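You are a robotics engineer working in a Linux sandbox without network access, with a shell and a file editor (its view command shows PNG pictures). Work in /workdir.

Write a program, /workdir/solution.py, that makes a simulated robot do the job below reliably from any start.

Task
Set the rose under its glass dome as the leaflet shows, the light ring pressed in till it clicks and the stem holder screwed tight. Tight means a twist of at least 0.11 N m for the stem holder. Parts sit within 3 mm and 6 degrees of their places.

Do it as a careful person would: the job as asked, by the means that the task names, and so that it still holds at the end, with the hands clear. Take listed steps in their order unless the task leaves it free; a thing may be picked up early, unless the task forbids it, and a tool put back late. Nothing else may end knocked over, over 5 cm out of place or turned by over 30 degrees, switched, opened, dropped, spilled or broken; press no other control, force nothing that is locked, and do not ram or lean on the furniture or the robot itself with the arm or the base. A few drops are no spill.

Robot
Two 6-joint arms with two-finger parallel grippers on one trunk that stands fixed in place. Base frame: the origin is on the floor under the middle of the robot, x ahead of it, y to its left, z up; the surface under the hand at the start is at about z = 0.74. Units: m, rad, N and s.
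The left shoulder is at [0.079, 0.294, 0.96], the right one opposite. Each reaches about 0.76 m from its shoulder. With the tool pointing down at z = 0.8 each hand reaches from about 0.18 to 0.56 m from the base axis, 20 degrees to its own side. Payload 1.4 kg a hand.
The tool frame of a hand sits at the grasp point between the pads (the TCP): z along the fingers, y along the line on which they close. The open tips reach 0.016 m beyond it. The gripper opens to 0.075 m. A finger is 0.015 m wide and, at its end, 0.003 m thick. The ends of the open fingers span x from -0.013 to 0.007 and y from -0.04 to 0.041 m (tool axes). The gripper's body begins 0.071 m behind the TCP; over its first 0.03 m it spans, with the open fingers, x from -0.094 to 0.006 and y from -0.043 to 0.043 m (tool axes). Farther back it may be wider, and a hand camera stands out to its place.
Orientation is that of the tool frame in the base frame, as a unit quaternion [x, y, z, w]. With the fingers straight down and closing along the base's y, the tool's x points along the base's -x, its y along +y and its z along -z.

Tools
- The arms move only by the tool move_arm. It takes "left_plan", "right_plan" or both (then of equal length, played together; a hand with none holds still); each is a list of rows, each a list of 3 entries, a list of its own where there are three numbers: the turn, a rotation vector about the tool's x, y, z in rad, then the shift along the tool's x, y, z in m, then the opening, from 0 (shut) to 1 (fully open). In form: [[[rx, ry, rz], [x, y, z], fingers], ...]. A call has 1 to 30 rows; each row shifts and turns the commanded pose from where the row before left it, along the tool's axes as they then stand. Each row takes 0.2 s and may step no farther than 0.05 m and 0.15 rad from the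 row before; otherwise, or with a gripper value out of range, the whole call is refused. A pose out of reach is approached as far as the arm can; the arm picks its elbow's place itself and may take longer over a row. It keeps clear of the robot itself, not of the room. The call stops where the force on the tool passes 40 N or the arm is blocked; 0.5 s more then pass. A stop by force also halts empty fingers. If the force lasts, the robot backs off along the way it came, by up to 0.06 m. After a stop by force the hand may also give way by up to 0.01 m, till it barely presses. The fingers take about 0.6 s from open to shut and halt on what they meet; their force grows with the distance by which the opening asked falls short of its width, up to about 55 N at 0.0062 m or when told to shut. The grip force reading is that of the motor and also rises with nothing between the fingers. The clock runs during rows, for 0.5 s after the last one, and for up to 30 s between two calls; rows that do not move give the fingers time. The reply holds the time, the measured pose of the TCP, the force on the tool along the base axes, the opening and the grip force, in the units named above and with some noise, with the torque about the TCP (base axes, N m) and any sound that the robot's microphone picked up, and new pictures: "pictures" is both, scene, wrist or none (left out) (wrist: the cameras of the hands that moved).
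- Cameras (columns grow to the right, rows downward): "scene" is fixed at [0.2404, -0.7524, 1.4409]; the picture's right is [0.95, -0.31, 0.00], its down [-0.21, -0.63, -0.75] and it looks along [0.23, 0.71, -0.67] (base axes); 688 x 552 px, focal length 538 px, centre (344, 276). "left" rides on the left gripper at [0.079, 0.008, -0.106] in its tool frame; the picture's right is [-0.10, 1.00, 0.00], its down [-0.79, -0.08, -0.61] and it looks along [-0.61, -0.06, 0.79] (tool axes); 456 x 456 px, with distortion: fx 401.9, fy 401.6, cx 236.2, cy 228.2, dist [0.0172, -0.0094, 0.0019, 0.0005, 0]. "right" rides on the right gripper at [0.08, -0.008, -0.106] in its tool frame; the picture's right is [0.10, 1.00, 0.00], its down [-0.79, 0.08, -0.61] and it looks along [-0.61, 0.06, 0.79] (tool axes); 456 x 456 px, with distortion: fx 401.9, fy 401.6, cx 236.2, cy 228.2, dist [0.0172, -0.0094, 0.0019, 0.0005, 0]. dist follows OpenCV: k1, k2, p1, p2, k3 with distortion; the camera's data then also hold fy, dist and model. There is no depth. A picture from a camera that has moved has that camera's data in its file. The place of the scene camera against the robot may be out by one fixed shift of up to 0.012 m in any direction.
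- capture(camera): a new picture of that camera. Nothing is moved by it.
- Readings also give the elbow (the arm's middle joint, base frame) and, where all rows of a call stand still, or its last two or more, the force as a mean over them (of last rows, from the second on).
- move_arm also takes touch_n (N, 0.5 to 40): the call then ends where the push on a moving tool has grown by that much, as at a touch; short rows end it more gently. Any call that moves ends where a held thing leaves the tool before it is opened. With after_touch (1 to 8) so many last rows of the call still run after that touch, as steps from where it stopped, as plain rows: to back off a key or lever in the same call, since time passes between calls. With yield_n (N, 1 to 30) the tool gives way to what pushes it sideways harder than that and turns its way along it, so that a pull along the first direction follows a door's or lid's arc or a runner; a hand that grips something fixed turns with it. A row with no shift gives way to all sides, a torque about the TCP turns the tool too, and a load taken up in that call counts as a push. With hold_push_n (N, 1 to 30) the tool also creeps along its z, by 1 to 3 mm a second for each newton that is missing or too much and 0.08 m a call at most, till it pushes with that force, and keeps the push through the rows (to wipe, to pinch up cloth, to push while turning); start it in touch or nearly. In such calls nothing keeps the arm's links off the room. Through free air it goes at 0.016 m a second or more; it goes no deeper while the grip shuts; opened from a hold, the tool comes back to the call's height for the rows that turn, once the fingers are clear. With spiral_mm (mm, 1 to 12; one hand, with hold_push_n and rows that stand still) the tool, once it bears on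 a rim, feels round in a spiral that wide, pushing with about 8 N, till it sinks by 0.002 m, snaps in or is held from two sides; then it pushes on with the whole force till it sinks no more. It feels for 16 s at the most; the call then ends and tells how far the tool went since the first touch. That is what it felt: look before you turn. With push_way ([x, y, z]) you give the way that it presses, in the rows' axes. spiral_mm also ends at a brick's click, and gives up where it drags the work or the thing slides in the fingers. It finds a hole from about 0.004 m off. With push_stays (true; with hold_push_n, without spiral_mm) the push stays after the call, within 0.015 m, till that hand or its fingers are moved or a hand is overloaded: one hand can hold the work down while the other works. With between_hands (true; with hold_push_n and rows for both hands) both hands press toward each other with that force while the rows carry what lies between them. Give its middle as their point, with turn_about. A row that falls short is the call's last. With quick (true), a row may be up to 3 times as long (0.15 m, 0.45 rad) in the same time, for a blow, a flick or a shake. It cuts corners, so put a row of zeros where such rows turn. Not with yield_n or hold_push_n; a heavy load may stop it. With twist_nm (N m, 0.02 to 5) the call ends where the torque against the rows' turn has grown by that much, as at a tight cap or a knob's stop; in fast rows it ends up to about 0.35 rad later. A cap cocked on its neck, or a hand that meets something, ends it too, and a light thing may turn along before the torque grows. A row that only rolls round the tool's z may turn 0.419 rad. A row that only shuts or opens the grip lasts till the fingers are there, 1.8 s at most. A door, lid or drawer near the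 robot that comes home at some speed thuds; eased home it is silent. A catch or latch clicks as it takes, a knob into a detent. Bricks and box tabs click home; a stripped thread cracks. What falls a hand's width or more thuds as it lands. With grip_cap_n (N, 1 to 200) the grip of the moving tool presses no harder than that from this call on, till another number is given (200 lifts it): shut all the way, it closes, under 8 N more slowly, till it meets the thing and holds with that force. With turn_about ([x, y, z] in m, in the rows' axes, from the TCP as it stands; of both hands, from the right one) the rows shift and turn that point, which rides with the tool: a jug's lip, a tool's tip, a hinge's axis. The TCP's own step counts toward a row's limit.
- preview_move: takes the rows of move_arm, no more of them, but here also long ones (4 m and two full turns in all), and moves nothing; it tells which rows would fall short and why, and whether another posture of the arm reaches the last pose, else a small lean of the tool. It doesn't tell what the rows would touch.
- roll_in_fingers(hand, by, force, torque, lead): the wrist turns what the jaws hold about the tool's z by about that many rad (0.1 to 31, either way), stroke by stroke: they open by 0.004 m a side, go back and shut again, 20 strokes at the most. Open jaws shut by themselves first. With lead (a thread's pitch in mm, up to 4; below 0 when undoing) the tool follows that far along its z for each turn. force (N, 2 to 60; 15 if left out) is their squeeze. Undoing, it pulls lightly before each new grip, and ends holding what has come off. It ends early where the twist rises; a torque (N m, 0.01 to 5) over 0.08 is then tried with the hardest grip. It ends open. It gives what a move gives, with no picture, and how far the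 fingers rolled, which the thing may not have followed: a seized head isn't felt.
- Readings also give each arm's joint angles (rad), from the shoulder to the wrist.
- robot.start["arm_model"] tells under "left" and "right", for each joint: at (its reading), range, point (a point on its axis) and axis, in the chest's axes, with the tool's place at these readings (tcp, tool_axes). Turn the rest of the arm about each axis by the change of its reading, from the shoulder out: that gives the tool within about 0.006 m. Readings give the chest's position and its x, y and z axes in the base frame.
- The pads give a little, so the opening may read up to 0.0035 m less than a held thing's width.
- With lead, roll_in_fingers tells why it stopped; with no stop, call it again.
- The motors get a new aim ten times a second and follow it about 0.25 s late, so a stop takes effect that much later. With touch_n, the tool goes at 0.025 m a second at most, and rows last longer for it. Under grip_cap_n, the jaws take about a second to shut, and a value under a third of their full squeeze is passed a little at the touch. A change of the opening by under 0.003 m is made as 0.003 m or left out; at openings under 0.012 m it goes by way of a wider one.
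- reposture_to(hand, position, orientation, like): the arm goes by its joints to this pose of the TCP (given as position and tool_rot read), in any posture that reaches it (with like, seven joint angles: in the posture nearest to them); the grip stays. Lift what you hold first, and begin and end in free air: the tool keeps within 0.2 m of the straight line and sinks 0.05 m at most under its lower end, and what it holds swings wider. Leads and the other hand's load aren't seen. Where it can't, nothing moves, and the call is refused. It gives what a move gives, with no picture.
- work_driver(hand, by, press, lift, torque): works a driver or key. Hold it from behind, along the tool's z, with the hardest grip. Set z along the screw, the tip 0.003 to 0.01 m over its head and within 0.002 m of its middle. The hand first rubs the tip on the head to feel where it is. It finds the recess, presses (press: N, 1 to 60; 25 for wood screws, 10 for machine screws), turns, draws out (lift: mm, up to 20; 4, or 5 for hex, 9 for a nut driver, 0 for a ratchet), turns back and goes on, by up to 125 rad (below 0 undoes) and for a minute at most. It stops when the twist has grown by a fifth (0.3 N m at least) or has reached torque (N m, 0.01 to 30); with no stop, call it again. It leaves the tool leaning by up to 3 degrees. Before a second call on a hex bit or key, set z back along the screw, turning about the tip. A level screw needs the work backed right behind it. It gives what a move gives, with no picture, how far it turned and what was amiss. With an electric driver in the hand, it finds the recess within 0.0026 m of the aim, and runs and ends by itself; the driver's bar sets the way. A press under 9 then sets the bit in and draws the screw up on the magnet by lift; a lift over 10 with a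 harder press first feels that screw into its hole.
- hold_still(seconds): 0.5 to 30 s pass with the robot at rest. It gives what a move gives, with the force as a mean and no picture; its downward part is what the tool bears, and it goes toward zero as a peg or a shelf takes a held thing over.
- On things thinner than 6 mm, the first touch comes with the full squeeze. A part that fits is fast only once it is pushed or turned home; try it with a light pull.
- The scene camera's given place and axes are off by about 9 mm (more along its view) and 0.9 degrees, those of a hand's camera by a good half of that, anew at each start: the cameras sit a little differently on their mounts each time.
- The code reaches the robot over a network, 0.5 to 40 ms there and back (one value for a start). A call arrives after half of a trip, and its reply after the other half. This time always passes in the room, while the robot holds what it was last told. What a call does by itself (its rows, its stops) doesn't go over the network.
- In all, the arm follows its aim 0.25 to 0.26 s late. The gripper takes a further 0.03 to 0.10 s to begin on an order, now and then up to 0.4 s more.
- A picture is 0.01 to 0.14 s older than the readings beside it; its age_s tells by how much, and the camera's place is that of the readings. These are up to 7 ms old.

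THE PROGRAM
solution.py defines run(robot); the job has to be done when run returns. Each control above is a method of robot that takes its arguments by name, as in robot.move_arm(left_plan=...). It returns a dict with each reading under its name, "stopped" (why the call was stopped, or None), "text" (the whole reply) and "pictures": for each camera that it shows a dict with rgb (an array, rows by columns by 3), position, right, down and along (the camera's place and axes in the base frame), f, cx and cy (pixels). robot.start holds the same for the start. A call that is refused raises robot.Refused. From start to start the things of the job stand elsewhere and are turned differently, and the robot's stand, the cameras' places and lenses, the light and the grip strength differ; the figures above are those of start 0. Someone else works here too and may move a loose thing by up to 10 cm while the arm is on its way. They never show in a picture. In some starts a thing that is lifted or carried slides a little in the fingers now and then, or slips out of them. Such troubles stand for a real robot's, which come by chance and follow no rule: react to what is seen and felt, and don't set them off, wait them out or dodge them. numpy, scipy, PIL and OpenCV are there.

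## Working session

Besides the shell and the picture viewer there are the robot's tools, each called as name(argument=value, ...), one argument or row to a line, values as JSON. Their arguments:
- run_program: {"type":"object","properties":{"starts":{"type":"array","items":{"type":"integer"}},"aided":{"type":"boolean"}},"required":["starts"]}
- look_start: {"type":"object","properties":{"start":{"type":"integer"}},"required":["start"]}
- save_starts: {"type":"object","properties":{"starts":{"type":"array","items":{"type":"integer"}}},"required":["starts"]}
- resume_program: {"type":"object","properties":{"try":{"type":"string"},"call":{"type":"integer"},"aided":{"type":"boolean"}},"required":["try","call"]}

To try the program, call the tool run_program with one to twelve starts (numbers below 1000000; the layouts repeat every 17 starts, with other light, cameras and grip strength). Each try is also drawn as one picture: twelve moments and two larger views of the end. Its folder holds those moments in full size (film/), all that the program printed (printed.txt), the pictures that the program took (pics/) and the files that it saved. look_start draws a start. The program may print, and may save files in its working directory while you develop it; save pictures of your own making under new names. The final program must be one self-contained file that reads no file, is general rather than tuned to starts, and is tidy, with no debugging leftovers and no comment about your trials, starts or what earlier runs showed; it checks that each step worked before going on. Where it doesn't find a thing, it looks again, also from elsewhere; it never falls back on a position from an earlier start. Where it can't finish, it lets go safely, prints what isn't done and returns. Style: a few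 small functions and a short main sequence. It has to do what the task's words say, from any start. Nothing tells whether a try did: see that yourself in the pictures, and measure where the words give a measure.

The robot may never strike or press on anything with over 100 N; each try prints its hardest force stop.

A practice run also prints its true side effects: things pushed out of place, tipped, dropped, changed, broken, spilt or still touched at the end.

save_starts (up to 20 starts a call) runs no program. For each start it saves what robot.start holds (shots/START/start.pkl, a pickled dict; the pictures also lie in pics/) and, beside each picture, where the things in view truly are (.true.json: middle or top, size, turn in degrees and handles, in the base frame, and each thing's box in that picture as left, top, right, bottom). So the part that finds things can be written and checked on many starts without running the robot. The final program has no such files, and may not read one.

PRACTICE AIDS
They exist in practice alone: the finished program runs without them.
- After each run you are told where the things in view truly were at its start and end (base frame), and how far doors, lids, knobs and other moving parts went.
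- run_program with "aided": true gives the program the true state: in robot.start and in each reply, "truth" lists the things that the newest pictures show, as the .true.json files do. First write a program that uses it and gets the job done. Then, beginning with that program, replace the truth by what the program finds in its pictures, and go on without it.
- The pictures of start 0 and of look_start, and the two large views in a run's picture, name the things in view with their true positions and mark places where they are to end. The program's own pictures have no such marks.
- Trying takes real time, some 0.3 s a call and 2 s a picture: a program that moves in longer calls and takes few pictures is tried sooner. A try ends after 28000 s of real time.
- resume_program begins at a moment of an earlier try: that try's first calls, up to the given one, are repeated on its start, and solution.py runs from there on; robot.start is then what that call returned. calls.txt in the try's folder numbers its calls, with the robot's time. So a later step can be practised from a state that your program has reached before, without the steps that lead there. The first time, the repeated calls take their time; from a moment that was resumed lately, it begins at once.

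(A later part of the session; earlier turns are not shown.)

```bash
cd /workdir && cat src/a_geom.py src/c_hand.py
```

```text
"""Assemble the rose keepsake as its leaflet shows.

The hands first map the table and calibrate themselves on the plinth. Each part is then found
by fitting its outline in the hand cameras, picked up, lined up while both cameras watch, seated
and checked. Poses are 4x4 matrices in the base frame, often stacked; lengths are in metres.
"""
from contextlib import suppress

import cv2
import numpy as np
from numpy import radians
from numpy.linalg import inv, norm
from scipy.spatial.distance import cdist
from scipy.spatial.transform import Rotation

TABLE = 0.74


class Trouble(Exception):
    """A step did not work out."""


# ---------------------------------------------------------------- geometry

def turn(i, j, angle):
    T = np.zeros(np.shape(angle) + (4, 4)) + np.eye(4)
    T[..., i, i] = T[..., j, j] = np.cos(angle)
    T[..., j, i], T[..., i, j] = np.sin(angle), -np.sin(angle)
    return T


def rx(angle):
    return turn(1, 2, angle)


def ry(angle):
    return turn(2, 0, angle)


def rz(angle):
    return turn(0, 1, angle)


def at(x=0.0, y=0.0, z=0.0):
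    T = np.zeros(np.broadcast(x, y, z).shape + (4, 4)) + np.eye(4)
    T[..., 0, 3], T[..., 1, 3], T[..., 2, 3] = x, y, z
    return T


def pose(rotation, position):
    T = at(*position)
    T[:3, :3] = rotation
    return T


def nudge(step):
    """The pose for a shift and a rotation vector."""
    return pose(cv2.Rodrigues(np.array(step[3:6], float))[0], step[:3])


def step_of(T):
    return np.r_[T[:3, 3], Rotation.from_matrix(T[:3, :3]).as_rotvec()]


def apply(T, points):
    moved = np.atleast_2d(points) @ T[..., :3, :3].swapaxes(-1, -2) + T[..., None, :3, 3]
    return moved[..., 0, :] if np.ndim(points) == 1 else moved


def heading(vector):
    return np.arctan2(vector[..., 1], vector[..., 0])


def lean(T):
    """Angle between the z axis of a pose and the vertical."""
    return np.arccos(np.clip(T[..., 2, 2], -1, 1))


def pointing(yaw, tilt):
    """A tool that points down, faces `yaw` and is tipped that way by `tilt`, camera underneath."""
    return rz(yaw) @ ry(np.pi - tilt)


def combinations(*axes):
    return [a.ravel() for a in np.meshgrid(*axes, indexing="ij")]


def around(step):
    """Angles all round, so many degrees apart."""
    return radians(np.arange(0, 360, step))


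def lathe(*profile, n=36):
    """Points of a round body, from (radius, height) pairs in mm."""
    a = np.arange(n) * 2 * np.pi / n
    return np.vstack([np.c_[r * np.cos(a), r * np.sin(a), np.full(n, z)] for r, z in profile]) / 1000


def block(xs, ys, zs):
    """Corners of a box, from its extents in mm."""
    return np.transpose(combinations(xs, ys, zs)) / 1000


# ---------------------------------------------------------------- arm kinematics

LOWEST = np.array([-2.5, -1.536, -1.05, -3.1, -1.536, -2.059])
HIGHEST = np.array([2.5, 2.059, 1.483, -0.035, 1.536, 2.059])
UPPER_ARM, FOREARM, WRIST = 0.264, (0.245, 0, 0.06), 0.074
FLANGE = at(-0.044, 0, -0.1663) @ ry(np.pi)


def shoulder(side):
    """Where an arm stands; side is 1 for the left arm, -1 for the right."""
    return np.array([0.06, 0.3 * side, 0.96])


def links(side, q):
    """Frames of the six joints and of the tool."""
    q = np.moveaxis(q, -1, 0)
    frames = [at(*shoulder(side)) @ rz(q[0])]
    for link in (at(0.02) @ ry(q[1]), at(z=UPPER_ARM) @ ry(q[2]), at(*FOREARM) @ ry(q[3]),
                 at(z=-WRIST) @ rx(q[4]), rz(q[5]), FLANGE):
        frames.append(frames[-1] @ link)
    return np.array(frames)


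def joints_for(side, T):
    """Joint angles that put the tool at T; with a stretched elbow where the arm is too short."""
    flange = T @ inv(FLANGE)
    centre = flange[..., :3, 3] - shoulder(side)
    R = rz(-heading(centre)) @ flange
    pitch = np.arctan2(R[..., 0, 2], R[..., 2, 2])
    out = norm(centre[..., :2], axis=-1) - 0.02 + WRIST * np.sin(pitch)
    up = centre[..., 2] + WRIST * np.cos(pitch)
    forearm = norm(FOREARM)
    bend = np.arccos(np.clip((out ** 2 + up ** 2 - UPPER_ARM ** 2 - forearm ** 2) / (2 * UPPER_ARM * forearm), -1, 1))
    upper = np.arctan2(out, up) - np.arctan2(forearm * np.sin(bend), UPPER_ARM + forearm * np.cos(bend))
    elbow = bend - np.arctan2(FOREARM[0], FOREARM[2])
    return np.stack([heading(centre), upper, elbow, pitch - upper - elbow,
                     -np.arcsin(np.clip(R[..., 1, 2], -1, 1)), np.arctan2(R[..., 1, 0], R[..., 1, 1])], -1)


def joint_room(q):
    """How far the joints are from their limits and from a stretched elbow."""
    return np.minimum(q - LOWEST, HIGHEST - q).min(-1)


def sag(side, q):
    """How far elbow and wrist bend under the weight of the hand."""
    frames = links(side, q)
    weight = apply(frames[6], (-0.044, 0, -0.12))
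    bent = np.zeros(np.shape(q))
    for joint, axis, softness in ((2, 1, 0.035), (3, 1, 0.13), (4, 0, 0.13)):
        way, lever = frames[joint][..., :2, axis], weight[..., :2] - frames[joint][..., :2, 3]
        bent[..., joint] = softness * (way[..., 1] * lever[..., 0] - way[..., 0] * lever[..., 1])
    return bent


# ---------------------------------------------------------------- hands

STROKE = 0.075
CAMERA = {"left": nudge([0.0794, 0.0078, -0.1071, -0.4968, -0.5476, 1.6017]),
          "right": nudge([0.0798, -0.0078, -0.1061, -0.5338, -0.4839, 1.4167])}
FINGERTIP = np.array([[7, 0, 16], [7, 2.7, 16], [-3.9, 0, 16], [-16.4, 0, 2.1], [-30.3, 0, -19.3],
                      [7, 7.4, -10.1], [7, 0, -30]]) / 1000
FINGER = np.vstack([FINGERTIP, np.array([[-70, 0, -66], [7, 0, -66], [7, 20, -42], [7, 25, -66]]) / 1000])
BALL = lathe((0, -1), (0.71, -0.71), (1, 0), (0.71, 0.71), (0, 1), n=8) * 1000

# Balls (x, y, z, radius) that cover a finger, the rest of the hand and the forearm.
FINGER_BALLS = np.array([[4, 1.5, 13, 3], [-2, 1.5, 12, 3], [3, 3, 0, 4], [-13, 3, 0, 4], [2, 4, -15, 5],
                         [-26, 4, -18, 5], [-1, 8, -35, 9], [-44, 6, -37, 7], [-2, 16, -55, 9],
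                         [-65, 8, -52, 9]]) / 1000
HAND_BALLS = np.array([[x, y, -82, 18] for x in (-80, -44, -8) for y in (-29, 0, 29)]
                      + [[-44, 0, z, 33] for z in (-115, -150, -180)]
                      + [[20, 0, -120, 10], [50, 0, -120, 10], [87, -6, -116, 19], [87, 6, -116, 19]]) / 1000
FOREARM_BALLS = np.array([[x, 0, 60 * min(1, x / 80), 40] for x in (0, 60, 120, 180, 245)]) / 1000


def both_fingers(points, width):
    left = points + np.eye(points.shape[1])[1] * width / 2
    return left, left * (1, -1, 1, 1)[:points.shape[1]]


class Hand:
    """One arm. `trim` holds its joint offsets, the shift of its base and that of its camera."""

    def __init__(self, robot, name):
        self.robot, self.name, self.side = robot, name, 1 if name == "left" else -1
        self.trim, self.opening, self.other, self.load, self.finger_sights = np.zeros(15), 1.0, None, None, []
        self.note(robot.start)
        self.aim = self.first = self.q

    def note(self, reply):
        self.reply = reply
        rotation = Rotation.from_quat(reply[self.name + "_tool_rot"]).as_matrix()
        self.q = joints_for(self.side, pose(rotation, reply[self.name + "_position"]))
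        self.width = reply[self.name + "_gripper_width"]
        self.force = np.array(reply[self.name + "_contact_force"])

    def frames(self, q, trim=None):
        """Where the joints and the tool truly are at the readings q."""
        trim = self.trim if trim is None else trim
        return at(*trim[6:9]) @ links(self.side, q + trim[:6] + sag(self.side, q))

    def camera(self, q, trim=None):
        trim = self.trim if trim is None else trim
        return self.frames(q, trim)[6] @ CAMERA[self.name] @ nudge(trim[9:])

    @property
    def pose(self):
        return self.frames(self.q)[6]

    def solve(self, T):
        """The readings at which the tool truly is at T, and how much room the joints then have."""
        true = joints_for(self.side, at(*-self.trim[6:9]) @ T)
        q = true - self.trim[:6]
        q = q - sag(self.side, q)
        return q, np.minimum(joint_room(true), joint_room(q))

    def balls(self, q, width):
        """Centres and radii of balls that cover the arm; the four at the fingertips come first."""
        hand = np.vstack([np.stack(both_fingers(FINGER_BALLS, width), 1).reshape(-1, 4), HAND_BALLS])
        frames = self.frames(q)
        centres = np.concatenate([apply(frames[6], hand[:, :3]), apply(frames[2], FOREARM_BALLS[:, :3])], -2)
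        return centres, np.r_[hand[:, 3], FOREARM_BALLS[:, 3]]

    def rows_to(self, q, pace):
        """Rows that take the aim straight through joint space to q."""
        count = int(np.ceil(max(np.abs(q - self.aim).sum() / 0.14, 1)))
        while True:
            poses = links(self.side, np.linspace(self.aim, q, count + 1))[6]
            steps = inv(poses[:-1]) @ poses[1:]
            if norm(steps[:, :3, 3], axis=1).max() <= pace:
                self.aim = q
                return [[step[3:].tolist(), step[:3].tolist(), self.opening] for step in map(step_of, steps)]
            count += 1

    def play(self, rows, rest=2, **options):
        rows = rows + [[[0, 0, 0], [0, 0, 0], self.opening]] * rest
        for first in range(0, len(rows), 30):
            self.note(self.robot.move_arm(**{self.name + "_plan": rows[first:first + 30]}, **options))
            if self.reply["stopped"] or "out of reach" in self.reply["text"]:
                self.aim = self.q.copy()
                raise Trouble(f"the {self.name} arm stopped: {self.reply['stopped'] or 'out of reach'}")

    def follow(self, path, pace=0.035, rest=2):
        """Run through a list of joint readings."""
        self.play([row for q in path for row in self.rows_to(q, pace)], rest)

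    def line(self, start, end):
        """Joint readings along the straight way between two poses."""
        step = step_of(inv(start) @ end)
        count = int(max(norm(step[:3]) / 0.015, norm(step[3:]) / 0.1)) + 1
        path, room = self.solve(np.array([start @ nudge(step * (k + 1) / count) for k in range(count)]))
        if room.min() < 0:
            raise Trouble(f"out of the {self.name} arm's reach")
        return path

    def settle(self, T, within=0.0005, tries=5):
        """Work off what friction in the joints leaves of the way to T."""
        goal = self.line(T, T)[0]
        for _ in range(tries):
            miss = step_of(inv(self.pose) @ T)
            if norm(miss[:3]) < within and norm(miss[3:]) < 0.012:
                return
            self.follow([self.aim + 0.8 * (goal - self.q)], rest=1)

    def slide(self, T, pace=0.02, within=0.001):
        """Go straight to T."""
        self.follow(self.line(self.pose, T), pace)
        self.settle(T, within)

    def lower(self, T, push=0.002):
        """Go down to T in small steps, steering by the readings, until the tool is there or has
        fallen `push` behind. Gives the height that is left."""
        def posture(height):
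            return self.solve(at(z=height) @ T)[0]

        height, behind = self.pose[2, 3] - T[2, 3], 0
        while height > 0.0003 and behind < push:
            step = np.clip(height / 3, 0.001, 0.003)
            self.follow([self.aim + 0.7 * (posture(height) - self.q) + posture(height - step) - posture(height)], rest=1)
            sunk = height - (self.pose[2, 3] - T[2, 3])
            height, behind = height - sunk, (behind + step - sunk) * (sunk < 0.5 * step)
            trace(self, T, step)
        return height

    def open(self, width):
        self.opening = float(np.clip(width / STROKE, 0, 1))
        self.play([], 4)

    def shut(self, force):
        self.opening = 0.0
        self.play([], 8, grip_cap_n=force)

    def look(self):
        return View(self, self.robot.capture(camera=self.name)["pictures"][self.name])

    def look_from(self, q):
        self.follow([q])
        return self.look()
```

```bash
cd /workdir && cat src/b_vision.py src/d_shapes.py
```

```text
# ---------------------------------------------------------------- pictures

def tint(rgb):
    """Log red/green and log green/blue relative to the table's wood, and log brightness."""
    level = np.log(rgb + 8)
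    return level[..., 0] - level[..., 1] - 0.14, level[..., 1] - level[..., 2] - 0.28, level[..., 1]


def balanced(rgb):
    """The picture, smoothed and rid of the camera's colour cast where it shows enough of the table."""
    rgb = cv2.GaussianBlur(rgb.astype(np.float32), (0, 0), 0.7)
    a, b, l = tint(rgb[::4, ::4])
    wood = (np.abs(a) < 0.12) & (np.abs(b) < 0.12) & (l > 4.9)
    if wood.sum() > 500:
        rgb *= np.exp([-np.median(a[wood]), 0, np.median(b[wood])]).astype(np.float32)
    return rgb


# For each material: a score that is high on it, and the score at which it begins.
MATERIALS = {
    "brass": (lambda a, b, l: b + 2 * np.minimum(a, 0) - 2 * np.maximum(a - 0.35, 0), 0.36),
    "green": (lambda a, b, l: 0.15 * np.minimum(b, 0.8) - a, 0.22),
    "red": (lambda a, b, l: a - 0.5 * b, 0.4),
    "marble": (lambda a, b, l: -b - np.maximum(4.4 - l, 0), 0.1),
    "black": (lambda a, b, l: 0.5 * (4.6 - l) - np.hypot(a + 0.14, b + 0.28), -0.08),
    "finger": (lambda a, b, l: 5 - l, 0.5),
    "hole": (lambda a, b, l: 5 - l, 0.7),
    "oak": (lambda a, b, l: 1.5 * a + 0.25 * (5.2 - l), 0.14),
    "glass": (lambda a, b, l: -l, None),
    "table": (lambda a, b, l: -np.maximum(np.hypot(a, b), 0.2 * (5.3 - l)), -0.08),
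    "wood": (lambda a, b, l: -np.hypot(a - 0.05, 0.7 * (b - 0.11)), -0.17),
}


def sample(image, uv):
    flat = uv.reshape(-1, 2).astype(np.float32)
    rows = np.resize(flat, (len(flat) // 256 + 1, 256, 2))
    values = cv2.remap(image, rows, None, cv2.INTER_LINEAR, borderMode=cv2.BORDER_REPLICATE)
    return values.reshape(-1, *image.shape[2:])[:len(flat)].reshape(uv.shape[:-1] + image.shape[2:])


def fill(image, points, value):
    cv2.fillConvexPoly(image, cv2.convexHull(np.round(np.clip(points, -2e4, 2e4)).astype(np.int32)), value)


def disc(radius):
    return cv2.getStructuringElement(cv2.MORPH_ELLIPSE, (2 * radius + 1,) * 2)


class View:
    """One picture of a hand camera, with the state of both arms when it was taken."""

    def __init__(self, hand, picture):
        self.hand, self.q, self.width = hand, hand.q, hand.width
        self.arms = [(arm, arm.q, arm.width) for arm in (hand, hand.other)]
        self.focal = np.array([picture["f"], picture.get("fy", picture["f"])])
        self.centre = np.array([picture["cx"], picture["cy"]]) - 0.5
        self.lens = np.array(picture.get("dist", np.zeros(5)), float)
        self.rgb, self.masks, self.solids = balanced(picture["rgb"]), {}, []
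        self.place()

    def place(self):
        """Put the camera where the present calibration has it, and mask the robot."""
        self.pose = self.hand.camera(self.q)
        self.clear = np.ones(self.rgb.shape[:2], np.uint8)
        self.clear[int(self.project(apply(self.hand.frames(self.q)[6], (7e-3, 0, -0.062)))[1]):] = 0
        for arm, q, width in self.arms:
            pieces = [apply(arm.frames(q)[6], finger) for finger in both_fingers(FINGER, width)]
            if arm is not self.hand:
                pieces += [centre + radius * BALL for centre, radius in zip(*arm.balls(q, width)) if radius > 0.0095]
            for piece in pieces:
                if ((piece - self.pose[:3, 3]) @ self.pose[:3, 2]).min() > 0.02:
                    fill(self.clear, self.project(piece), 0)
        self.clear = cv2.erode(self.clear, disc(2), borderValue=0)

    def pixels(self, points):
        """Pixels of points that are given in the camera's frame."""
        xy = points[..., :2] / np.maximum(points[..., 2:], 1e-3)
        x, y = xy[..., 0], xy[..., 1]
        r = np.minimum(x * x + y * y, 1.5)
        k1, k2, p1, p2 = self.lens[:4]
        skew = np.stack([2 * p1 * x * y + p2 * (r + 2 * x * x), p1 * (r + 2 * y * y) + 2 * p2 * x * y], -1)
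        return (xy * (1 + k1 * r + k2 * r * r)[..., None] + skew) * self.focal + self.centre

    def project(self, points):
        return self.pixels((points - self.pose[:3, 3]) @ self.pose[:3, :3])

    def sees(self, uv):
        return sample(self.clear, uv) > 0

    def on_level(self, uv, z):
        """The point at height z that is seen at a pixel."""
        ray = self.pose[:3, :3] @ np.r_[(uv - self.centre) / self.focal, 1]
        return self.pose[:3, 3] + ray * (z - self.pose[2, 3]) / min(ray[2], -0.02)

    def shows(self, material):
        if material not in self.masks:
            score, threshold = MATERIALS[material]
            if material == "hole":
                ground = tint(cv2.medianBlur(np.clip(self.rgb, 0, 255).astype(np.uint8), 21).astype(np.float32))
                threshold = np.where(MATERIALS["oak"][0](*ground) > 0.03, score(*ground) + 0.5, np.inf)
            self.masks[material] = (score(*tint(self.rgb)) > threshold).astype(np.uint8)
        return self.masks[material]


# ---------------------------------------------------------------- fitting shapes to pictures

def outline(view, C, corners, gap):
    """Points along the outline of a convex piece at pose C in the camera, with their normals."""
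    uv = view.pixels(apply(C, corners))
    first = cv2.convexHull(uv.astype(np.float32), returnPoints=False).ravel()
    second = np.roll(first, -1)
    edge = uv[second] - uv[first]
    length = norm(edge, axis=1) + 1e-9
    run = np.r_[0, np.cumsum(length)]
    along = np.arange(gap / 2, run[-1], max(gap, run[-1] / 200))
    k = np.searchsorted(run, along) - 1
    share = ((along - run[k]) / length[k])[:, None]
    points = corners[first[k]] * (1 - share) + corners[second[k]] * share
    return points, np.c_[edge[k, 1], -edge[k, 0]] / length[k, None]


def find_edges(view, uv, normal, material, reach):
    """Offsets along the normals at which the material ends, and which of them are sound."""
    score, threshold = MATERIALS[material]
    t = np.arange(-reach - 3, reach + 3.1, 0.5)
    profile = score(*tint(sample(view.rgb, uv[:, None] + normal[:, None] * t[:, None])))
    if threshold is not None:
        profile = np.clip(profile, threshold - 0.4, threshold + 0.4)
    fall = (profile[:, :-6] - profile[:, 6:]) * np.exp(-0.35 * (t[3:-3] / reach) ** 2)
    rough = t[6:-6][fall[:, 3:-3].argmax(1)]
    across = uv[:, None] + normal[:, None] * (rough[:, None] + np.arange(-3, 3.1, 0.5))[..., None]
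    colours = sample(view.rgb, across)
    inner, outer = colours[:, :2].mean(1), colours[:, -2:].mean(1)
    jump = (inner - outer)[:, None]
    cover = np.clip(((colours - outer[:, None]) * jump).sum(-1) / ((jump ** 2).sum(-1) + 1), 0, 1)
    within, beyond = score(*tint(inner)), score(*tint(outer))
    sound = view.sees(across).all(1) & (within - beyond > 0.08)
    if material in ("black", "oak", "hole"):
        sound &= within > threshold - 0.25
    elif material != "glass":
        sound &= (within > threshold) & (beyond < threshold)
    if material == "marble":
        sound &= (tint(outer)[1] < 0.2) & (tint(outer)[2] > 4.4)
    return rough + cover.sum(1) / 2 - 3.25, sound


def find_lines(view, uv, normal, width, reach):
    """Offsets along the normals of a dark line on a pale ground, and which of them are sound."""
    def green(offsets):
        return sample(view.rgb, uv[:, None] + normal[:, None] * offsets[..., None])[..., 1] + 8

    t = np.tile(np.arange(-reach, reach + 0.1, 0.5), (len(uv), 1))
    side = width[:, None] + 1.5
    depth = np.minimum(green(t + side), green(t - side)) * 3 / (green(t) + green(t + side / 4) + green(t - side / 4))
    rough = t[0][depth.argmax(1)]
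    across = rough[:, None] + np.linspace(-1, 1, 25) * (side + 0.5)
    level = green(across)
    dip = np.clip(1 - level / np.linspace(level[:, 0], level[:, -1], 25).T, 0, 1)
    dip = np.clip(dip / (dip.max(1, keepdims=True) + 1e-6) - 0.3, 0, 0.4) + 1e-9
    yellow = tint(sample(view.rgb, uv[:, None] + normal[:, None] * across[..., None]))[1].max(1)
    sound = (depth.max(1) > 1.2) & (level[:, [0, -1]].min(1) > 83) & (yellow < 0.2)
    return (dip * across).sum(1) / dip.sum(1), sound & view.sees(uv + normal * rough[:, None])


def outside(uv, hulls):
    """Which pixels lie clear of some convex polygons."""
    clear = np.ones(len(uv), bool)
    for hull in hulls:
        near = ((uv > hull.min((0, 1)) - 2) & (uv < hull.max((0, 1)) + 2)).all(1) & clear
        clear[near] = [cv2.pointPolygonTest(hull, p, True) < -1.5 for p in uv[near].tolist()]
    return clear


def match_shape(view, T, shape, reach, behind=()):
    """A shape's visible outline points, their normals, where the picture has them, which of them
    are sound, and how many points the whole outline has.

    A shape is a list of convex pieces, each with its material. `behind` lists solids that may hide it.
    """
    C = inv(view.pose) @ T
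    shape = shape if C[2, 3] > 0.05 else []
    hulls = [(kind, corners, cv2.convexHull(view.pixels(apply(C, corners)).astype(np.float32)))
             for kind, corners in shape]
    covers = [cv2.convexHull(view.project(solid).astype(np.float32)) for solid in behind]
    found, total = [(np.zeros((0, 3)), np.zeros((0, 2)), np.zeros((0, 2)), np.zeros(0, bool))], 1
    for material, corners in shape:
        points, normal = outline(view, C, corners, 2.5)
        uv = view.pixels(apply(C, points))
        kin = ("red", "green") if material in ("red", "green") else (material,)
        bare = outside(uv, [hull for kind, other, hull in hulls if kind in kin and other is not corners])
        total += bare.sum()
        bare &= view.sees(uv)
        bare[bare] = outside(uv[bare], covers)
        points, normal, uv = points[bare], normal[bare], uv[bare]
        if not len(uv):
            continue
        if material == "groove":
            width = np.abs(((view.pixels(apply(C, points * (1.06, 1.06, 1))) - uv) * normal).sum(1))
            offset, sound = find_lines(view, uv, normal, width, reach)
        else:
            offset, sound = find_edges(view, uv, normal, material, reach + 3 * (material == "red"))
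        found.append((points, normal * (0.35 if material == "red" else 1), uv + normal * offset[:, None], sound))
    return [np.concatenate(column) for column in zip(*found)] + [total]


class Fit:
    """The pose at which a shape best matches some views.

    `spread` is how far the true pose may be from the guess, in mm and degrees along the guess's axes.
    `whole` is the part of the outline that is in sight, `share` the part of that which the pictures
    confirm, `count` the number of such points. `free` is the pose with little regard to the guess.
    """

    def __init__(self, views, shape, guess, spread, reaches=(10, 6, 4, 3), behind=()):
        prior = np.diag(np.r_[np.array(spread[:3]) / 1000, radians(spread[3:])] ** -2.0)
        x = np.zeros(6)
        for reach in reaches:
            matches = [match_shape(view, guess @ nudge(x), shape, reach, behind) for view in views]
            for _ in range(3):
                miss, slope = self.linearise(views, matches, guess, x)
                weight = 0.5 / (1 + (miss / max(0.7, reach / 3)) ** 2)
                self.information, pull = slope.T @ (slope * weight[:, None]), slope.T @ (weight * miss)
                self.free = guess @ nudge(x - np.linalg.solve(self.information + prior / 9, pull + prior @ x / 9))
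                x = x - np.linalg.solve(self.information + prior, pull + prior @ x)
            if not len(miss):
                break
        visible = sum(len(match[0]) for match in matches)
        self.pose, self.count = guess @ nudge(x), int((np.abs(miss) < 1.5).sum())
        self.share, self.whole = self.count / max(1, visible), visible / sum(match[4] for match in matches)

    @staticmethod
    def linearise(views, matches, guess, x):
        poses = guess @ np.array([nudge(x + step) for step in 1e-5 * np.eye(7, 6, -1)])
        misses = np.concatenate([((view.project(apply(poses, points[ok])) - target[ok]) * normal[ok]).sum(-1)
                                 for view, (points, normal, target, ok, _) in zip(views, matches)], -1)
        return misses[0], (misses[1:] - misses[0]).T / 1e-5


# ---------------------------------------------------------------- the things on the table

def leaf(x_side, y_side):
    base, tip = np.array([9.4, 4.1, 1.6]), np.array([35.7, 15.9, 6.2])
    widths = ((0, 0.3), (0.15, 0.75), (0.38, 1), (0.6, 0.85), (0.8, 0.48), (1, 0))
    return np.array([base + (tip - base) * along + np.multiply(edge, wide) for along, wide in widths
                     for edge in ((-4.2, 9.4, 1.8), (4.2, -9.4, 1.8))]) * (x_side, y_side, 1) / 1000


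def plate_outline(foot):
    return np.vstack([block((-20, 20), (-1.5, 1.5), (foot, 22)), block((-16, 16), (-1.5, 1.5), (27,))])


class Place:
    """A spot on the table where a thing may be, how sure that is, and the sightings of it."""

    def __init__(self, spot, rest, belief=0.0):
        self.spot, self.rest, self.belief, self.sightings = level(spot), rest, belief, []


class Thing:
    """Something that is recognised by its shape; the first piece's material is what it is sought by.

    `rests` are the ways in which it can lie on the table, each a pose and the turn about the
    vertical, in degrees, after which it looks the same again. `stand` is what it stands in there.
    A thing that is held or built in has a `carrier` and a pose `offset` from it.
    """

    def __init__(self, name, shape, *rests, stand=()):
        self.name, self.shape, self.rests, self.stand = name, shape, rests, list(stand)
        self.places, self.carrier, self.offset, self.last_seen = [], None, None, at(0.45, 0, TABLE)
        self.corners = np.vstack([corners for _, corners in shape])
        self.radius = max(norm(corners[:, :2], axis=1).max() for _, corners in self.lying(rests[0]))

    @property
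    def place(self):
        return max(self.places, key=lambda place: place.belief, default=None)

    @property
    def known(self):
        return bool(self.carrier or self.places and self.place.belief > 40)

    @property
    def pose(self):
        return self.carrier.pose @ self.offset if self.carrier else self.place.spot @ self.place.rest[0]

    def lying(self, rest):
        """The shape as it rests on the table."""
        return [(material, apply(rest[0], corners)) for material, corners in self.shape] + self.stand

    def solids(self):
        return [apply(self.pose, corners) for _, corners in self.shape]

    def stand_solids(self):
        return [apply(self.place.spot, corners) for _, corners in self.stand if self.places]


def level(T):
    """The pose on the table's top that lies under T and faces the same way."""
    return at(T[0, 3], T[1, 3], TABLE) @ rz(heading(T[:3, 0]))


def make_things():
    upright = np.eye(4)
    cap = [(47.85 * np.cos(a), 99.6 + 41.6 * np.sin(a)) for a in np.linspace(0, 1.4, 7)]
    bloom = (8.7, 47), (16, 51), (19.9, 57), (21.3, 64), (19.4, 72), (16.6, 79), (9.7, 84)
    things = [
        Thing("plinth", [("marble", lathe((68, 4), (68, 26), (66.8, 27.3), n=72)),
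                         ("groove", lathe((46.65, 26.8), n=72)),
                         ("brass", block((-23.3, 23.3), (-60.4, -51.7), (27.3, 35.7))),
                         ("brass", lathe((2.6, 30), (2.6, 52.5), (1.6, 53.5), n=16))], (upright, 360)),
        Thing("dome", [("brass", lathe((10.6, 151.9), (10.6, 162.4), (6.9, 165))),
                       ("brass", lathe((10.5, 137.4), (10.5, 141.4))),
                       ("glass", lathe((47.85, 0), *cap, n=48))], (upright, 0)),
        Thing("ring", [("black", lathe((29.1, 0), (29.1, 11.8), n=48))], (upright, 0)),
        Thing("moss", [("green", lathe((18.9, 0), (18.9, 20.1), (15.2, 24)))], (upright, 0)),
        Thing("sprig", [("green", lathe((10.5, 0), (10.5, 14.8)))]
              + [("green", leaf(x, y)) for x in (1, -1) for y in (1, -1)], (upright, 180)),
        Thing("rose", [("red", lathe(*bloom, n=24)), ("green", lathe((1, 0), (2.5, 3), (3, 36), n=16)),
                       ("green", lathe((3, 36), (7, 44), (10, 49), n=16))],
              (at(z=0.021) @ ry(np.pi / 2) @ at(z=-0.065), 360)),
        Thing("holder", [("brass", lathe((12.9, 0), (12.9, 10.7))), ("brass", lathe((6.8, 10.7), (6.8, 33.9)))],
              (at(z=0.0118) @ ry(radians(104.5)) @ at(z=-0.014), 360), (upright, 0)),
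        Thing("plate", [("brass", plate_outline(8))], (at(z=0.012), 180),
              stand=[("oak", block((-35, 35), (-25, 25), (0, 20)))]),
        Thing("rose block", [("hole", lathe((4, 30), n=12)), ("oak", block((-30, 30), (-30, 30), (0, 30)))],
              (upright, 90))]
    return {thing.name: thing for thing in things}


def blobs(view, shape):
    """Places on the table at which a patch of a shape's colour has about the right size."""
    material = shape[0][0]
    corners = np.vstack([corners for kind, corners in shape if kind == material])
    mask = cv2.morphologyEx(view.shows(material), cv2.MORPH_CLOSE, disc(2)) * view.clear
    _, _, stats, centres = cv2.connectedComponentsWithStats(mask)
    for area, uv in zip(stats[1:, 4], centres[1:]):
        point = view.on_level(uv, TABLE + corners[:, 2].mean())
        if area > 10 and norm(point - view.pose[:3, 3]) < 0.6 and norm(point[:2]) < 0.9:
            outlines = view.project(apply(at(*point[:2], TABLE) @ rz(around(45)[:4]), corners)).astype(np.float32)
            areas = [cv2.contourArea(cv2.convexHull(points)) for points in outlines]
            if 0.2 * min(areas) < area < 1.7 * max(areas):
                yield point[:2]


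def rough_spot(view, shape, point, radius, period):
    """The spot near a point at which the inside of a shape best falls on its colours."""
    shifts = np.linspace(-0.25, 0.25, 5) * radius
    x, y, yaw = combinations(shifts, shifts, radians(np.arange(0, max(period, 1), 10)))
    spots = at(point[0] + x, point[1] + y, TABLE) @ rz(yaw)
    score = -np.hypot(x, y)
    for material, corners in shape:
        if material not in ("groove", "glass"):
            inner = corners[::len(corners) // 20 + 1] * 0.8 + corners.mean(0) * 0.2
            uv = view.project(apply(spots, inner))
            score = score + np.where(view.sees(uv), sample(view.shows(material), uv), 0.4).mean(1)
    return spots[score.argmax()]


def track(view, thing, others, slack=2.0):
    """Weigh a thing's possible places by a view; the fit of the likeliest, if the view confirms it.

    slack is how far off the camera may be, in mm.
    """
    def fit_at(spot, rest):
        near = norm(spot[:2, 3] - view.pose[:2, 3])
        hiding = [solid for other in others if other.name != "dome" for solid in other.solids()
                  if norm(solid[:, :2].mean(0) - view.pose[:2, 3]) < near or other.carrier is thing]
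        spread = (10 + slack, 10 + slack, slack, slack / 4, slack / 4, 12 if rest[1] else 0.01)
        return Fit([view], thing.lying(rest), spot, spread, (14, 10, 6, 4, 3), hiding)

    def confirms(fit):
        return fit.share > 0.55 and fit.count > 20 and fit.whole > 0.3

    fits = {place: fit_at(place.spot, place.rest) for place in thing.places}
    for rest in thing.rests:
        shape = thing.lying(rest)
        for point in blobs(view, shape):
            taken = [(other.pose, other.radius * 0.8) for other in others]
            taken += [(fit.pose, thing.radius) for fit in fits.values() if confirms(fit) and fit.share > 0.9]
            if all(norm(T[:2, 3] - point) > radius for T, radius in taken):
                fit = fit_at(rough_spot(view, shape, point, thing.radius, rest[1]), rest)
                if confirms(fit):
                    same = [place for place in fits if place.rest is rest and alike(place, fit.pose, slack)]
                    if not same or fit.count > fits[same[0]].count:
                        fits[same[0] if same else Place(fit.pose, rest)] = fit
    for place, fit in fits.items():
        rivals = [rival for rival in fits.values() if norm(rival.pose[:2, 3] - fit.pose[:2, 3]) < thing.radius]
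        if confirms(fit) and all(fit.count * fit.share > 0.97 * rival.count * rival.share for rival in rivals):
            place.belief = min(place.belief + fit.count * fit.share ** 3, 300)
            place.sightings.append(Sighting(view, fit, thing.radius))
            place.spot = level(fit.pose)
        elif fit.whole > 0.6:
            place.belief *= 0.25 if fit.share < 0.4 else 0.7
    ranked = sorted((place for place in fits if place.belief > 3), key=lambda place: -place.belief)
    thing.places = [place for k, place in enumerate(ranked)
                    if not any(better.rest is place.rest and alike(better, place.spot, 0) for better in ranked[:k])]
    if thing.known:
        thing.last_seen = thing.pose
    return fits[thing.place] if thing.places and confirms(fits[thing.place]) else None


def alike(place, spot, slack):
    """Whether a spot is the same as a place, but for the error of the camera."""
    period = radians(place.rest[1] or 1)
    turned = (heading(spot[:3, 0]) - heading(place.spot[:3, 0]) + period / 2) % period - period / 2
    return norm(spot[:2, 3] - place.spot[:2, 3]) < 0.014 + slack * 0.002 and abs(turned) < 0.3
```

```bash
cd /workdir && cat src/e_calib.py src/f_map.py src/g_bench.py
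```

```text
# ---------------------------------------------------------------- calibration

TRIM_SPREAD = np.r_[radians([1, 1, 1, 4, 3, 3]), 0.02, 0.02, 0.015, 0.004, 0.004, 0.005, radians([0.3] * 3)]


class Sighting:
    """A fitted pose in a camera's frame, with weights for how far it can be trusted."""

    def __init__(self, view, fit, radius):
        self.hand, self.q, self.seen = view.hand, view.q, inv(view.pose) @ fit.free
        ray = np.r_[inv(self.seen)[:3, 3], 0, 0, 0]
        floor = np.diag([0.0006] * 3 + [0.004] * 3) ** 2 + np.outer(ray, ray) * (norm(ray) / radius / 1500) ** 2
        self.weight = np.linalg.cholesky(inv(inv(fit.information + np.eye(6)) + floor)).T


def sight_fingers(view):
    """Note where the camera has the two fingertips."""
    view.clear[:] = 1
    shape = [("finger", tip) for tip in both_fingers(FINGERTIP, view.width)]
    fit = Fit([view], shape, view.hand.frames(view.q)[6], (5, 5, 5, 0.2, 0.2, 0.2), (30, 22, 14, 8, 5, 3, 3))
    if fit.count > 50:
        view.hand.finger_sights.append(Sighting(view, fit, 0.05))
    view.place()


def weighted_misses(errors, sightings, periods=None):
    """Shift and turn of each of some poses, weighted as its sighting says."""
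    if periods is not None:
        errors = errors @ rz(-np.round(heading(errors[:, :3, 0]) / periods) * periods)
    steps = np.c_[errors[:, :3, 3], Rotation.from_matrix(errors[:, :3, :3]).as_rotvec()]
    return np.einsum("nij,nj->ni", [sighting.weight for sighting in sightings], steps).ravel()


def calibrate(hands, places):
    """Find the trims of the hands, and the places, that best explain all sightings."""
    def misses(x):
        spots, out, priors = x[15 * len(hands):].reshape(-1, 3), [], []
        spots = at(spots[:, 0], spots[:, 1], TABLE) @ rz(spots[:, 2])
        for hand, trim in zip(hands, x[:15 * len(hands)].reshape(-1, 15)):
            pairs = [(k, s) for k, place in enumerate(places) for s in place.sightings if s.hand is hand]
            if pairs:
                index, sightings = map(list, zip(*pairs))
                seen = hand.camera(np.array([s.q for s in sightings]), trim) @ [s.seen for s in sightings]
                periods = radians([places[k].rest[1] or 1e-3 for k in index])
                out.append(weighted_misses(inv(seen) @ spots[index], sightings, periods))
            if hand.finger_sights:
                seen = CAMERA[hand.name] @ nudge(trim[9:]) @ [s.seen for s in hand.finger_sights]
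                out.append(weighted_misses(inv(seen), hand.finger_sights))
            drift = hand.frames(hand.first, trim)[6] - links(hand.side, hand.first)[6]
            priors += [trim / TRIM_SPREAD, drift[:3, 3] / 0.006]
        priors = np.concatenate(priors + [(x - start)[15 * len(hands):]])
        return np.concatenate(out + [priors]), len(priors)

    x = start = np.concatenate([hand.trim for hand in hands]
                               + [(*place.spot[:2, 3], heading(place.spot[:3, 0])) for place in places])
    for tolerance in (30, 6, 2.5):
        miss, firm = misses(x)
        slope = np.array([(misses(x + 1e-6 * e)[0] - miss) / 1e-6 for e in np.eye(len(x))]).T
        step = np.zeros(len(x))
        for _ in range(6):
            weight = 1 / (1 + ((miss + slope @ step) / tolerance) ** 2)
            weight[-firm:] = 1
            step = -np.linalg.solve(slope.T @ (slope * weight[:, None]), slope.T @ (weight * miss))
        x = x + step
    for hand, trim in zip(hands, x[:15 * len(hands)].reshape(-1, 15)):
        hand.trim = trim
    for place, (px, py, yaw) in zip(places, x[15 * len(hands):].reshape(-1, 3)):
        place.spot = at(px, py, TABLE) @ rz(yaw)


# ---------------------------------------------------------------- obstacles

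CELL, CORNER, CELLS = 0.003, np.array([0.0, -0.75]), (330, 500)
GROUND = np.stack(np.meshgrid(*[CORNER[k] + CELL * np.arange(CELLS[k]) for k in (0, 1)], indexing="ij"), -1)


def cells_of(points):
    """Column and row in the maps."""
    return ((points[..., :2] - CORNER) / CELL)[..., ::-1]


def read(image, points):
    column, row = np.moveaxis(np.round(cells_of(points)).astype(int), -1, 0)
    return image[..., np.clip(row, 0, CELLS[0] - 1), np.clip(column, 0, CELLS[1] - 1)]


def table_top(views):
    """Which cells lie on the table."""
    votes = np.zeros(CELLS)
    for view in views:
        uv = view.project(np.dstack([GROUND, np.full(CELLS, TABLE)]))
        votes += sample(view.shows("table") * view.clear, uv)
    bare = cv2.morphologyEx((votes > 0).astype(np.uint8), cv2.MORPH_OPEN, disc(4))
    _, labels, stats, _ = cv2.connectedComponentsWithStats(bare)
    top = np.zeros(CELLS, np.uint8)
    fill(top, np.argwhere(labels == 1 + stats[1:, 4].argmax())[:, ::-1], 1)
    return top


def backwards(top):
    """The way from the table's front edge to its back."""
    front = GROUND[top > 0][norm(GROUND[top > 0], axis=1).argmin()]
    return front / norm(front)


def clutter_heights(views, solids, top):
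    """How high strange things stand on the table at the most, by carving away all that shows wood."""
    region = np.zeros(CELLS, np.uint8)
    fill(region, cells_of(np.vstack([GROUND[top > 0], GROUND[top > 0] + 0.3 * backwards(top)])), 1)
    ballots = []
    for view in views:
        known = np.zeros_like(view.clear)
        for solid in solids + view.solids:
            if ((solid - view.pose[:3, 3]) @ view.pose[:3, 2]).min() > 0.02:
                fill(known, view.project(solid), 1)
        ballots.append(np.where(view.shows("wood"), -2.5, np.where(cv2.dilate(known, disc(5)), -0.01, 1)) * view.clear)
    heights, solid = np.zeros(CELLS, np.float32), cv2.erode(region, disc(3)) > 0
    levels = (0.006, 0.02, 0.035, 0.05, 0.07, 0.09, 0.12, 0.15, 0.19, 0.23, 0.28)
    for height, above in zip(levels, levels[1:]):
        points = np.c_[GROUND[solid], np.full(solid.sum(), TABLE + height)]
        solid[solid] = sum(sample(ballot, view.project(points)) for view, ballot in zip(views, ballots)) >= 0
        solid = cv2.morphologyEx(solid.astype(np.uint8), cv2.MORPH_OPEN, disc(2)) > 0
        heights[cv2.dilate(solid.astype(np.uint8), disc(1)) > 0] = TABLE + above
    return heights


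class Obstacles:
    """A map of heights that tells how far points are from what stands on the table."""
    RINGS = (0, 1, 2, 3, 5, 7, 10, 14, 20, 28)

    def __init__(self, clutter, solids):
        heights = clutter.copy()
        heights[(GROUND[..., 0] < 0.163) & (np.abs(GROUND[..., 1]) < 0.43)] = 0.865
        heights[norm(np.abs(GROUND) - shoulder(1)[:2], axis=-1) < 0.068] = 1.0
        for solid in solids:
            footprint = np.zeros(CELLS, np.uint8)
            fill(footprint, cells_of(solid), 1)
            heights = np.maximum(heights, footprint * np.float32(solid[:, 2].max()))
        layers = [heights]
        for grown in np.diff(self.RINGS):
            layers.append(cv2.dilate(layers[-1], disc(grown)))
        self.layers = np.array(layers)

    def distance(self, points):
        across = np.convolve(self.RINGS, (0.5, 0.5))[:-1] * CELL
        above = np.maximum(points[..., 2] - read(self.layers, points), 0)
        return np.minimum(np.hypot(across.reshape((-1,) + (1,) * (points.ndim - 1)), above).min(0), 0.09)


# ---------------------------------------------------------------- looking and moving about

PARKED = np.array([0.6, -0.3, 0.4, -0.1, 0, 0])

# Tool poses of the first look round: outward turn of the arm, reach, height, tilt and roll.
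STATIONS = [(15, 0.25, 0.98, 5, 0), (15, 0.37, 0.98, 15, -35), (0, 0.44, 0.98, 15, -35), (-15, 0.44, 0.98, 15, -35),
            (0, 0.44, 0.98, 15, 35), (0, 0.37, 0.98, 5, 35), (-15, 0.25, 0.98, 15, 70), (-15, 0.25, 0.98, 5, 105),
            (-30, 0.37, 0.95, 15, 35), (-60, 0.25, 0.98, 15, 70), (0, 0.37, 0.98, 5, -105), (30, 0.25, 0.95, 5, -105)]


def station(hand, outward, reach, height, tilt, roll):
    return hand.solve(at(*shoulder(hand.side)[:2], height) @ rz(radians(outward) * hand.side) @ at(reach)
                      @ pointing(radians(roll) * hand.side, radians(tilt)))[0]


def parked(hand):
    return PARKED * (hand.side, 1, 1, 1, 1, 1)


def postures_facing(hand, target, distances):
    """Joint readings at which a hand's camera has a point in sight, ahead of the fingers."""
    yaw, tilt, side, distance = combinations(around(15), radians(np.arange(-20, 51, 10)), radians([-20, 0, 20]), distances)
    facing = pointing(yaw, tilt) @ rx(side) @ CAMERA[hand.name]
    facing[:, :3, 3] = target
    q, room = hand.solve(facing @ at(0, 0.17 * distance, -distance) @ inv(CAMERA[hand.name]))
    return q[room > 0.08], distance[room > 0.08]


def gaps(hand, q, width, obstacles):
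    """The free space round the fingers, and round the rest of an arm, at some joint readings."""
    centres, radii = hand.balls(q, width)
    free, height = obstacles.distance(centres), centres[..., 2] - TABLE
    free[..., :20] += 0.003
    height[..., :4] += 0.005
    gap = np.minimum(free, height) - radii
    return gap[..., :20].min(-1), gap[..., 20:].min(-1)


def gap_to_arm(hand, points, radii=0):
    """The free space between an arm as it stands and each of some sets of points or balls."""
    centres, own = hand.balls(hand.q, hand.width)
    return ((cdist(points.reshape(-1, 3), centres) - own).min(1).reshape(points.shape[:-1]) - radii).min(-1)


def least_gap(hand, q, obstacles):
    return np.minimum(np.minimum(*gaps(hand, q, hand.width, obstacles)),
                      gap_to_arm(hand.other, *hand.balls(q, hand.width)) - 0.015)


def calibrate_hand(hand, views):
    """Calibrate a hand on the plinth, from some views and from more that it takes high above the table."""
    for view in views[1::3]:
        sight_fingers(view)
    calibrate([hand], [])
    plinth = make_things()["plinth"]
    for view in views:
        view.place()
        track(view, plinth, [], 20)
    for _ in range(3):
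        q, distance = postures_facing(hand, plinth.pose[:3, 3] if plinth.places else (0.5, 0, TABLE),
                                      np.arange(0.25, 0.5, 0.03))
        centres, radii = hand.balls(q, STROKE)
        high = ((centres[..., 2] - radii).min(1) > 0.925) & (norm(centres[..., :2], axis=-1).max(1) < 0.66)
        high &= (centres[:, :36, 0].min(1) > 0.17) & (q[:, 2] < 0.7)
        q, distance = q[high], distance[high]
        chosen, weighted = [distance.argmin()], q * (2, 1, 1, 1.5, 1.5, 1)
        for _ in range(5):
            chosen.append((cdist(weighted, weighted[chosen]).min(1) - 6 * distance).argmax())
        views += [hand.look_from(posture) for posture in sorted(q[chosen], key=lambda posture: posture[5])]
        sighted = [view for view in views[-6:] if track(view, plinth, [], 20)]
        if len(sighted) >= 4:
            calibrate([hand], [plinth.place])
            misses = [hand.camera(s.q) @ s.seen[:, 3] - plinth.pose[:, 3] for s in plinth.place.sightings]
            if np.percentile(norm(misses, axis=1), 70) < 0.005:
                return
            plinth.place.sightings, hand.trim[:9] = [], 0
    raise Trouble(f"the {hand.name} camera did not get a steady sight of the plinth")


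class Bench:
    """Both hands, and all that is known about the table."""

    def __init__(self, robot):
        left, right = self.hands = Hand(robot, "left"), Hand(robot, "right")
        left.other, right.other = right, left
        self.things = make_things()
        self.plinth, self.top, self.clutter = self.things["plinth"], None, None

    def survey(self):
        """Look over the table with each hand, calibrate both and map what stands there."""
        views = []
        for hand in self.hands:
            hand.other.follow([parked(hand.other)])
            own = [hand.look_from(station(hand, *where)) for where in STATIONS]
            calibrate_hand(hand, own)
            views += own
        for view in views:
            view.place()
        self.top = table_top(views)
        for view in views:
            self.study(view)
        calibrate(self.hands, [thing.place for thing in self.known()])
        for view in views:
            view.place()
        self.clutter = clutter_heights(views, self.solids(), self.top)

    def known(self, *without):
        return [thing for thing in self.things.values() if thing.known and thing not in without]

    def solids(self, *without):
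        """All known things that no hand holds, and their stands."""
        return ([solid for thing in self.known(*without) if thing.carrier not in self.hands for solid in thing.solids()]
                + [solid for thing in self.known() for solid in thing.stand_solids()])

    def obstacles(self, *without):
        return Obstacles(self.clutter, self.solids(*without))

    def study(self, view):
        """Bring the places of all loose things up to date; the plate stands with its face to the front."""
        for thing in self.things.values():
            if not thing.carrier:
                track(view, thing, self.known(thing))
        for place in self.things["plate"].places:
            if place.spot[:2, 1] @ backwards(self.top) < 0:
                place.spot = place.spot @ rz(np.pi)
        view.solids = self.solids()

    def travel(self, hand, goal):
        """Take an arm to some joint readings, rising and drawing back as far as things in the way ask for."""
        def corners(q):
            T = hand.frames(q)[6]
            up, back = combinations((0.03, 0.07, 0.12, 0.18), (0, 0.07, 0.14))
            raised, room = hand.solve(at(-back * np.cos(q[0]), -back * np.sin(q[0]), up) @ T)
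            folded = [np.clip(q + np.multiply(k, (0, -1, 0.5, 0, 0, 0)), LOWEST + 0.1, HIGHEST - 0.1) for k in (0.3, 0.7)]
            return np.vstack([q, raised[room > 0.03], folded, np.r_[q[0], PARKED[1:]], np.r_[q[0], -0.3, -0.1, -0.1, 0, 0]])

        def cost(start, end, count):
            q = np.linspace(*np.broadcast_arrays(start, end), count)
            gap, strain = least_gap(hand, q, obstacles), 0
            if hand.load:
                T = hand.frames(q)[6] @ hand.load.offset
                points = apply(T, hand.load.corners[::len(hand.load.corners) // 100 + 1])
                gap = np.minimum(gap, np.minimum(obstacles.distance(points), points[..., 2] - TABLE).min(-1))
                strain = (T[..., 2, 3] - TABLE).mean(0) * 6 + (hand.load.name in HEAVY) * 8 * lean(T).max(0)
            danger = np.maximum(1 - gap / 0.035, 0) ** 3 + 3 * (gap < 0.004)
            return norm((end - start) * (1, 1, 1, 0.6, 0.5, 0.3), axis=-1) + 4 * danger.max(0) + 8 * danger.mean(0) + strain, gap.min(0)

        obstacles, first, last = self.obstacles(), corners(hand.q), corners(goal)
        (out, _), (over, gap), (down, _) = cost(hand.q, first, 8), cost(first[:, None], last, 30), cost(last, goal, 8)
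        i, j = np.unravel_index((0.4 * out[:, None] + over + 0.4 * down).argmin(), over.shape)
        if gap[i, j] <= 0:
            raise Trouble(f"no free way for the {hand.name} arm")
        for q in [first[i]] * int(i > 0) + [last[j]] + [goal] * int(j > 0):
            hand.follow([q], 0.02 if hand.load else 0.035)

    def park(self, hand):
        if np.abs(hand.q - parked(hand)).max() > 0.1:
            self.travel(hand, parked(hand))

    def viewpoint(self, hand, target, distance, shun=(), elevation=0.8):
        """Joint readings with a free sight of a point, from another side than the cameras at `shun`."""
        obstacles, (q, far) = self.obstacles(), postures_facing(hand, target, distance + np.arange(0, 0.2, 0.035))
        eyes = hand.camera(q)[:, :3, 3]
        way = (eyes - target) / norm(eyes - target, axis=1, keepdims=True)
        sight = target + way[:, None] * np.linspace(0.05, distance, 12)[:, None]
        score = 60 * (np.minimum(gap_to_arm(hand.other, sight), 0.025) + np.minimum(obstacles.distance(sight).min(1), 0.01)) - 4 * far
        score -= np.abs(np.arcsin(way[:, 2]) - elevation) + 0.1 * np.abs(q[:, 4:]).sum(1)
        for eye in shun:
            score -= 1.5 * (way @ (eye - target) / norm(eye - target)) ** 4
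        free = least_gap(hand, q, obstacles) > 0.03
        if not free.any():
            raise Trouble(f"no viewpoint for the {hand.name} camera")
        return q[free][score[free].argmax()]

    def look_at(self, hand, target, distance=0.24, **wishes):
        self.travel(hand, self.viewpoint(hand, target, distance, **wishes))
        return hand.look()

    def find(self, thing):
        """Search the table for a thing, beginning where it was last seen."""
        spots = GROUND[25::50, 25::50][self.top[25::50, 25::50] > 0]
        spots = spots[cdist(spots, [shoulder(1)[:2], shoulder(-1)[:2]]).min(1) < 0.72]
        last, eyes = thing.last_seen[:2, 3], []
        for spot in [last, last] + sorted(spots, key=lambda spot: norm(spot - last)) * 2:
            if thing.known:
                return
            spot = thing.pose[:2, 3] if thing.places else spot
            hand = self.hands[int(spot[1] < 0.15 * (-1) ** len(eyes))]
            self.park(hand.other)
            with suppress(Trouble):
                eyes.append(None)
                view = self.look_at(hand, np.r_[spot, TABLE], 0.27, shun=[e for e in eyes[-3:] if e is not None], elevation=1.0)
                eyes[-1] = view.pose[:3, 3]
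                self.study(view)
        raise Trouble(f"the {thing.name} is nowhere to be seen")
```

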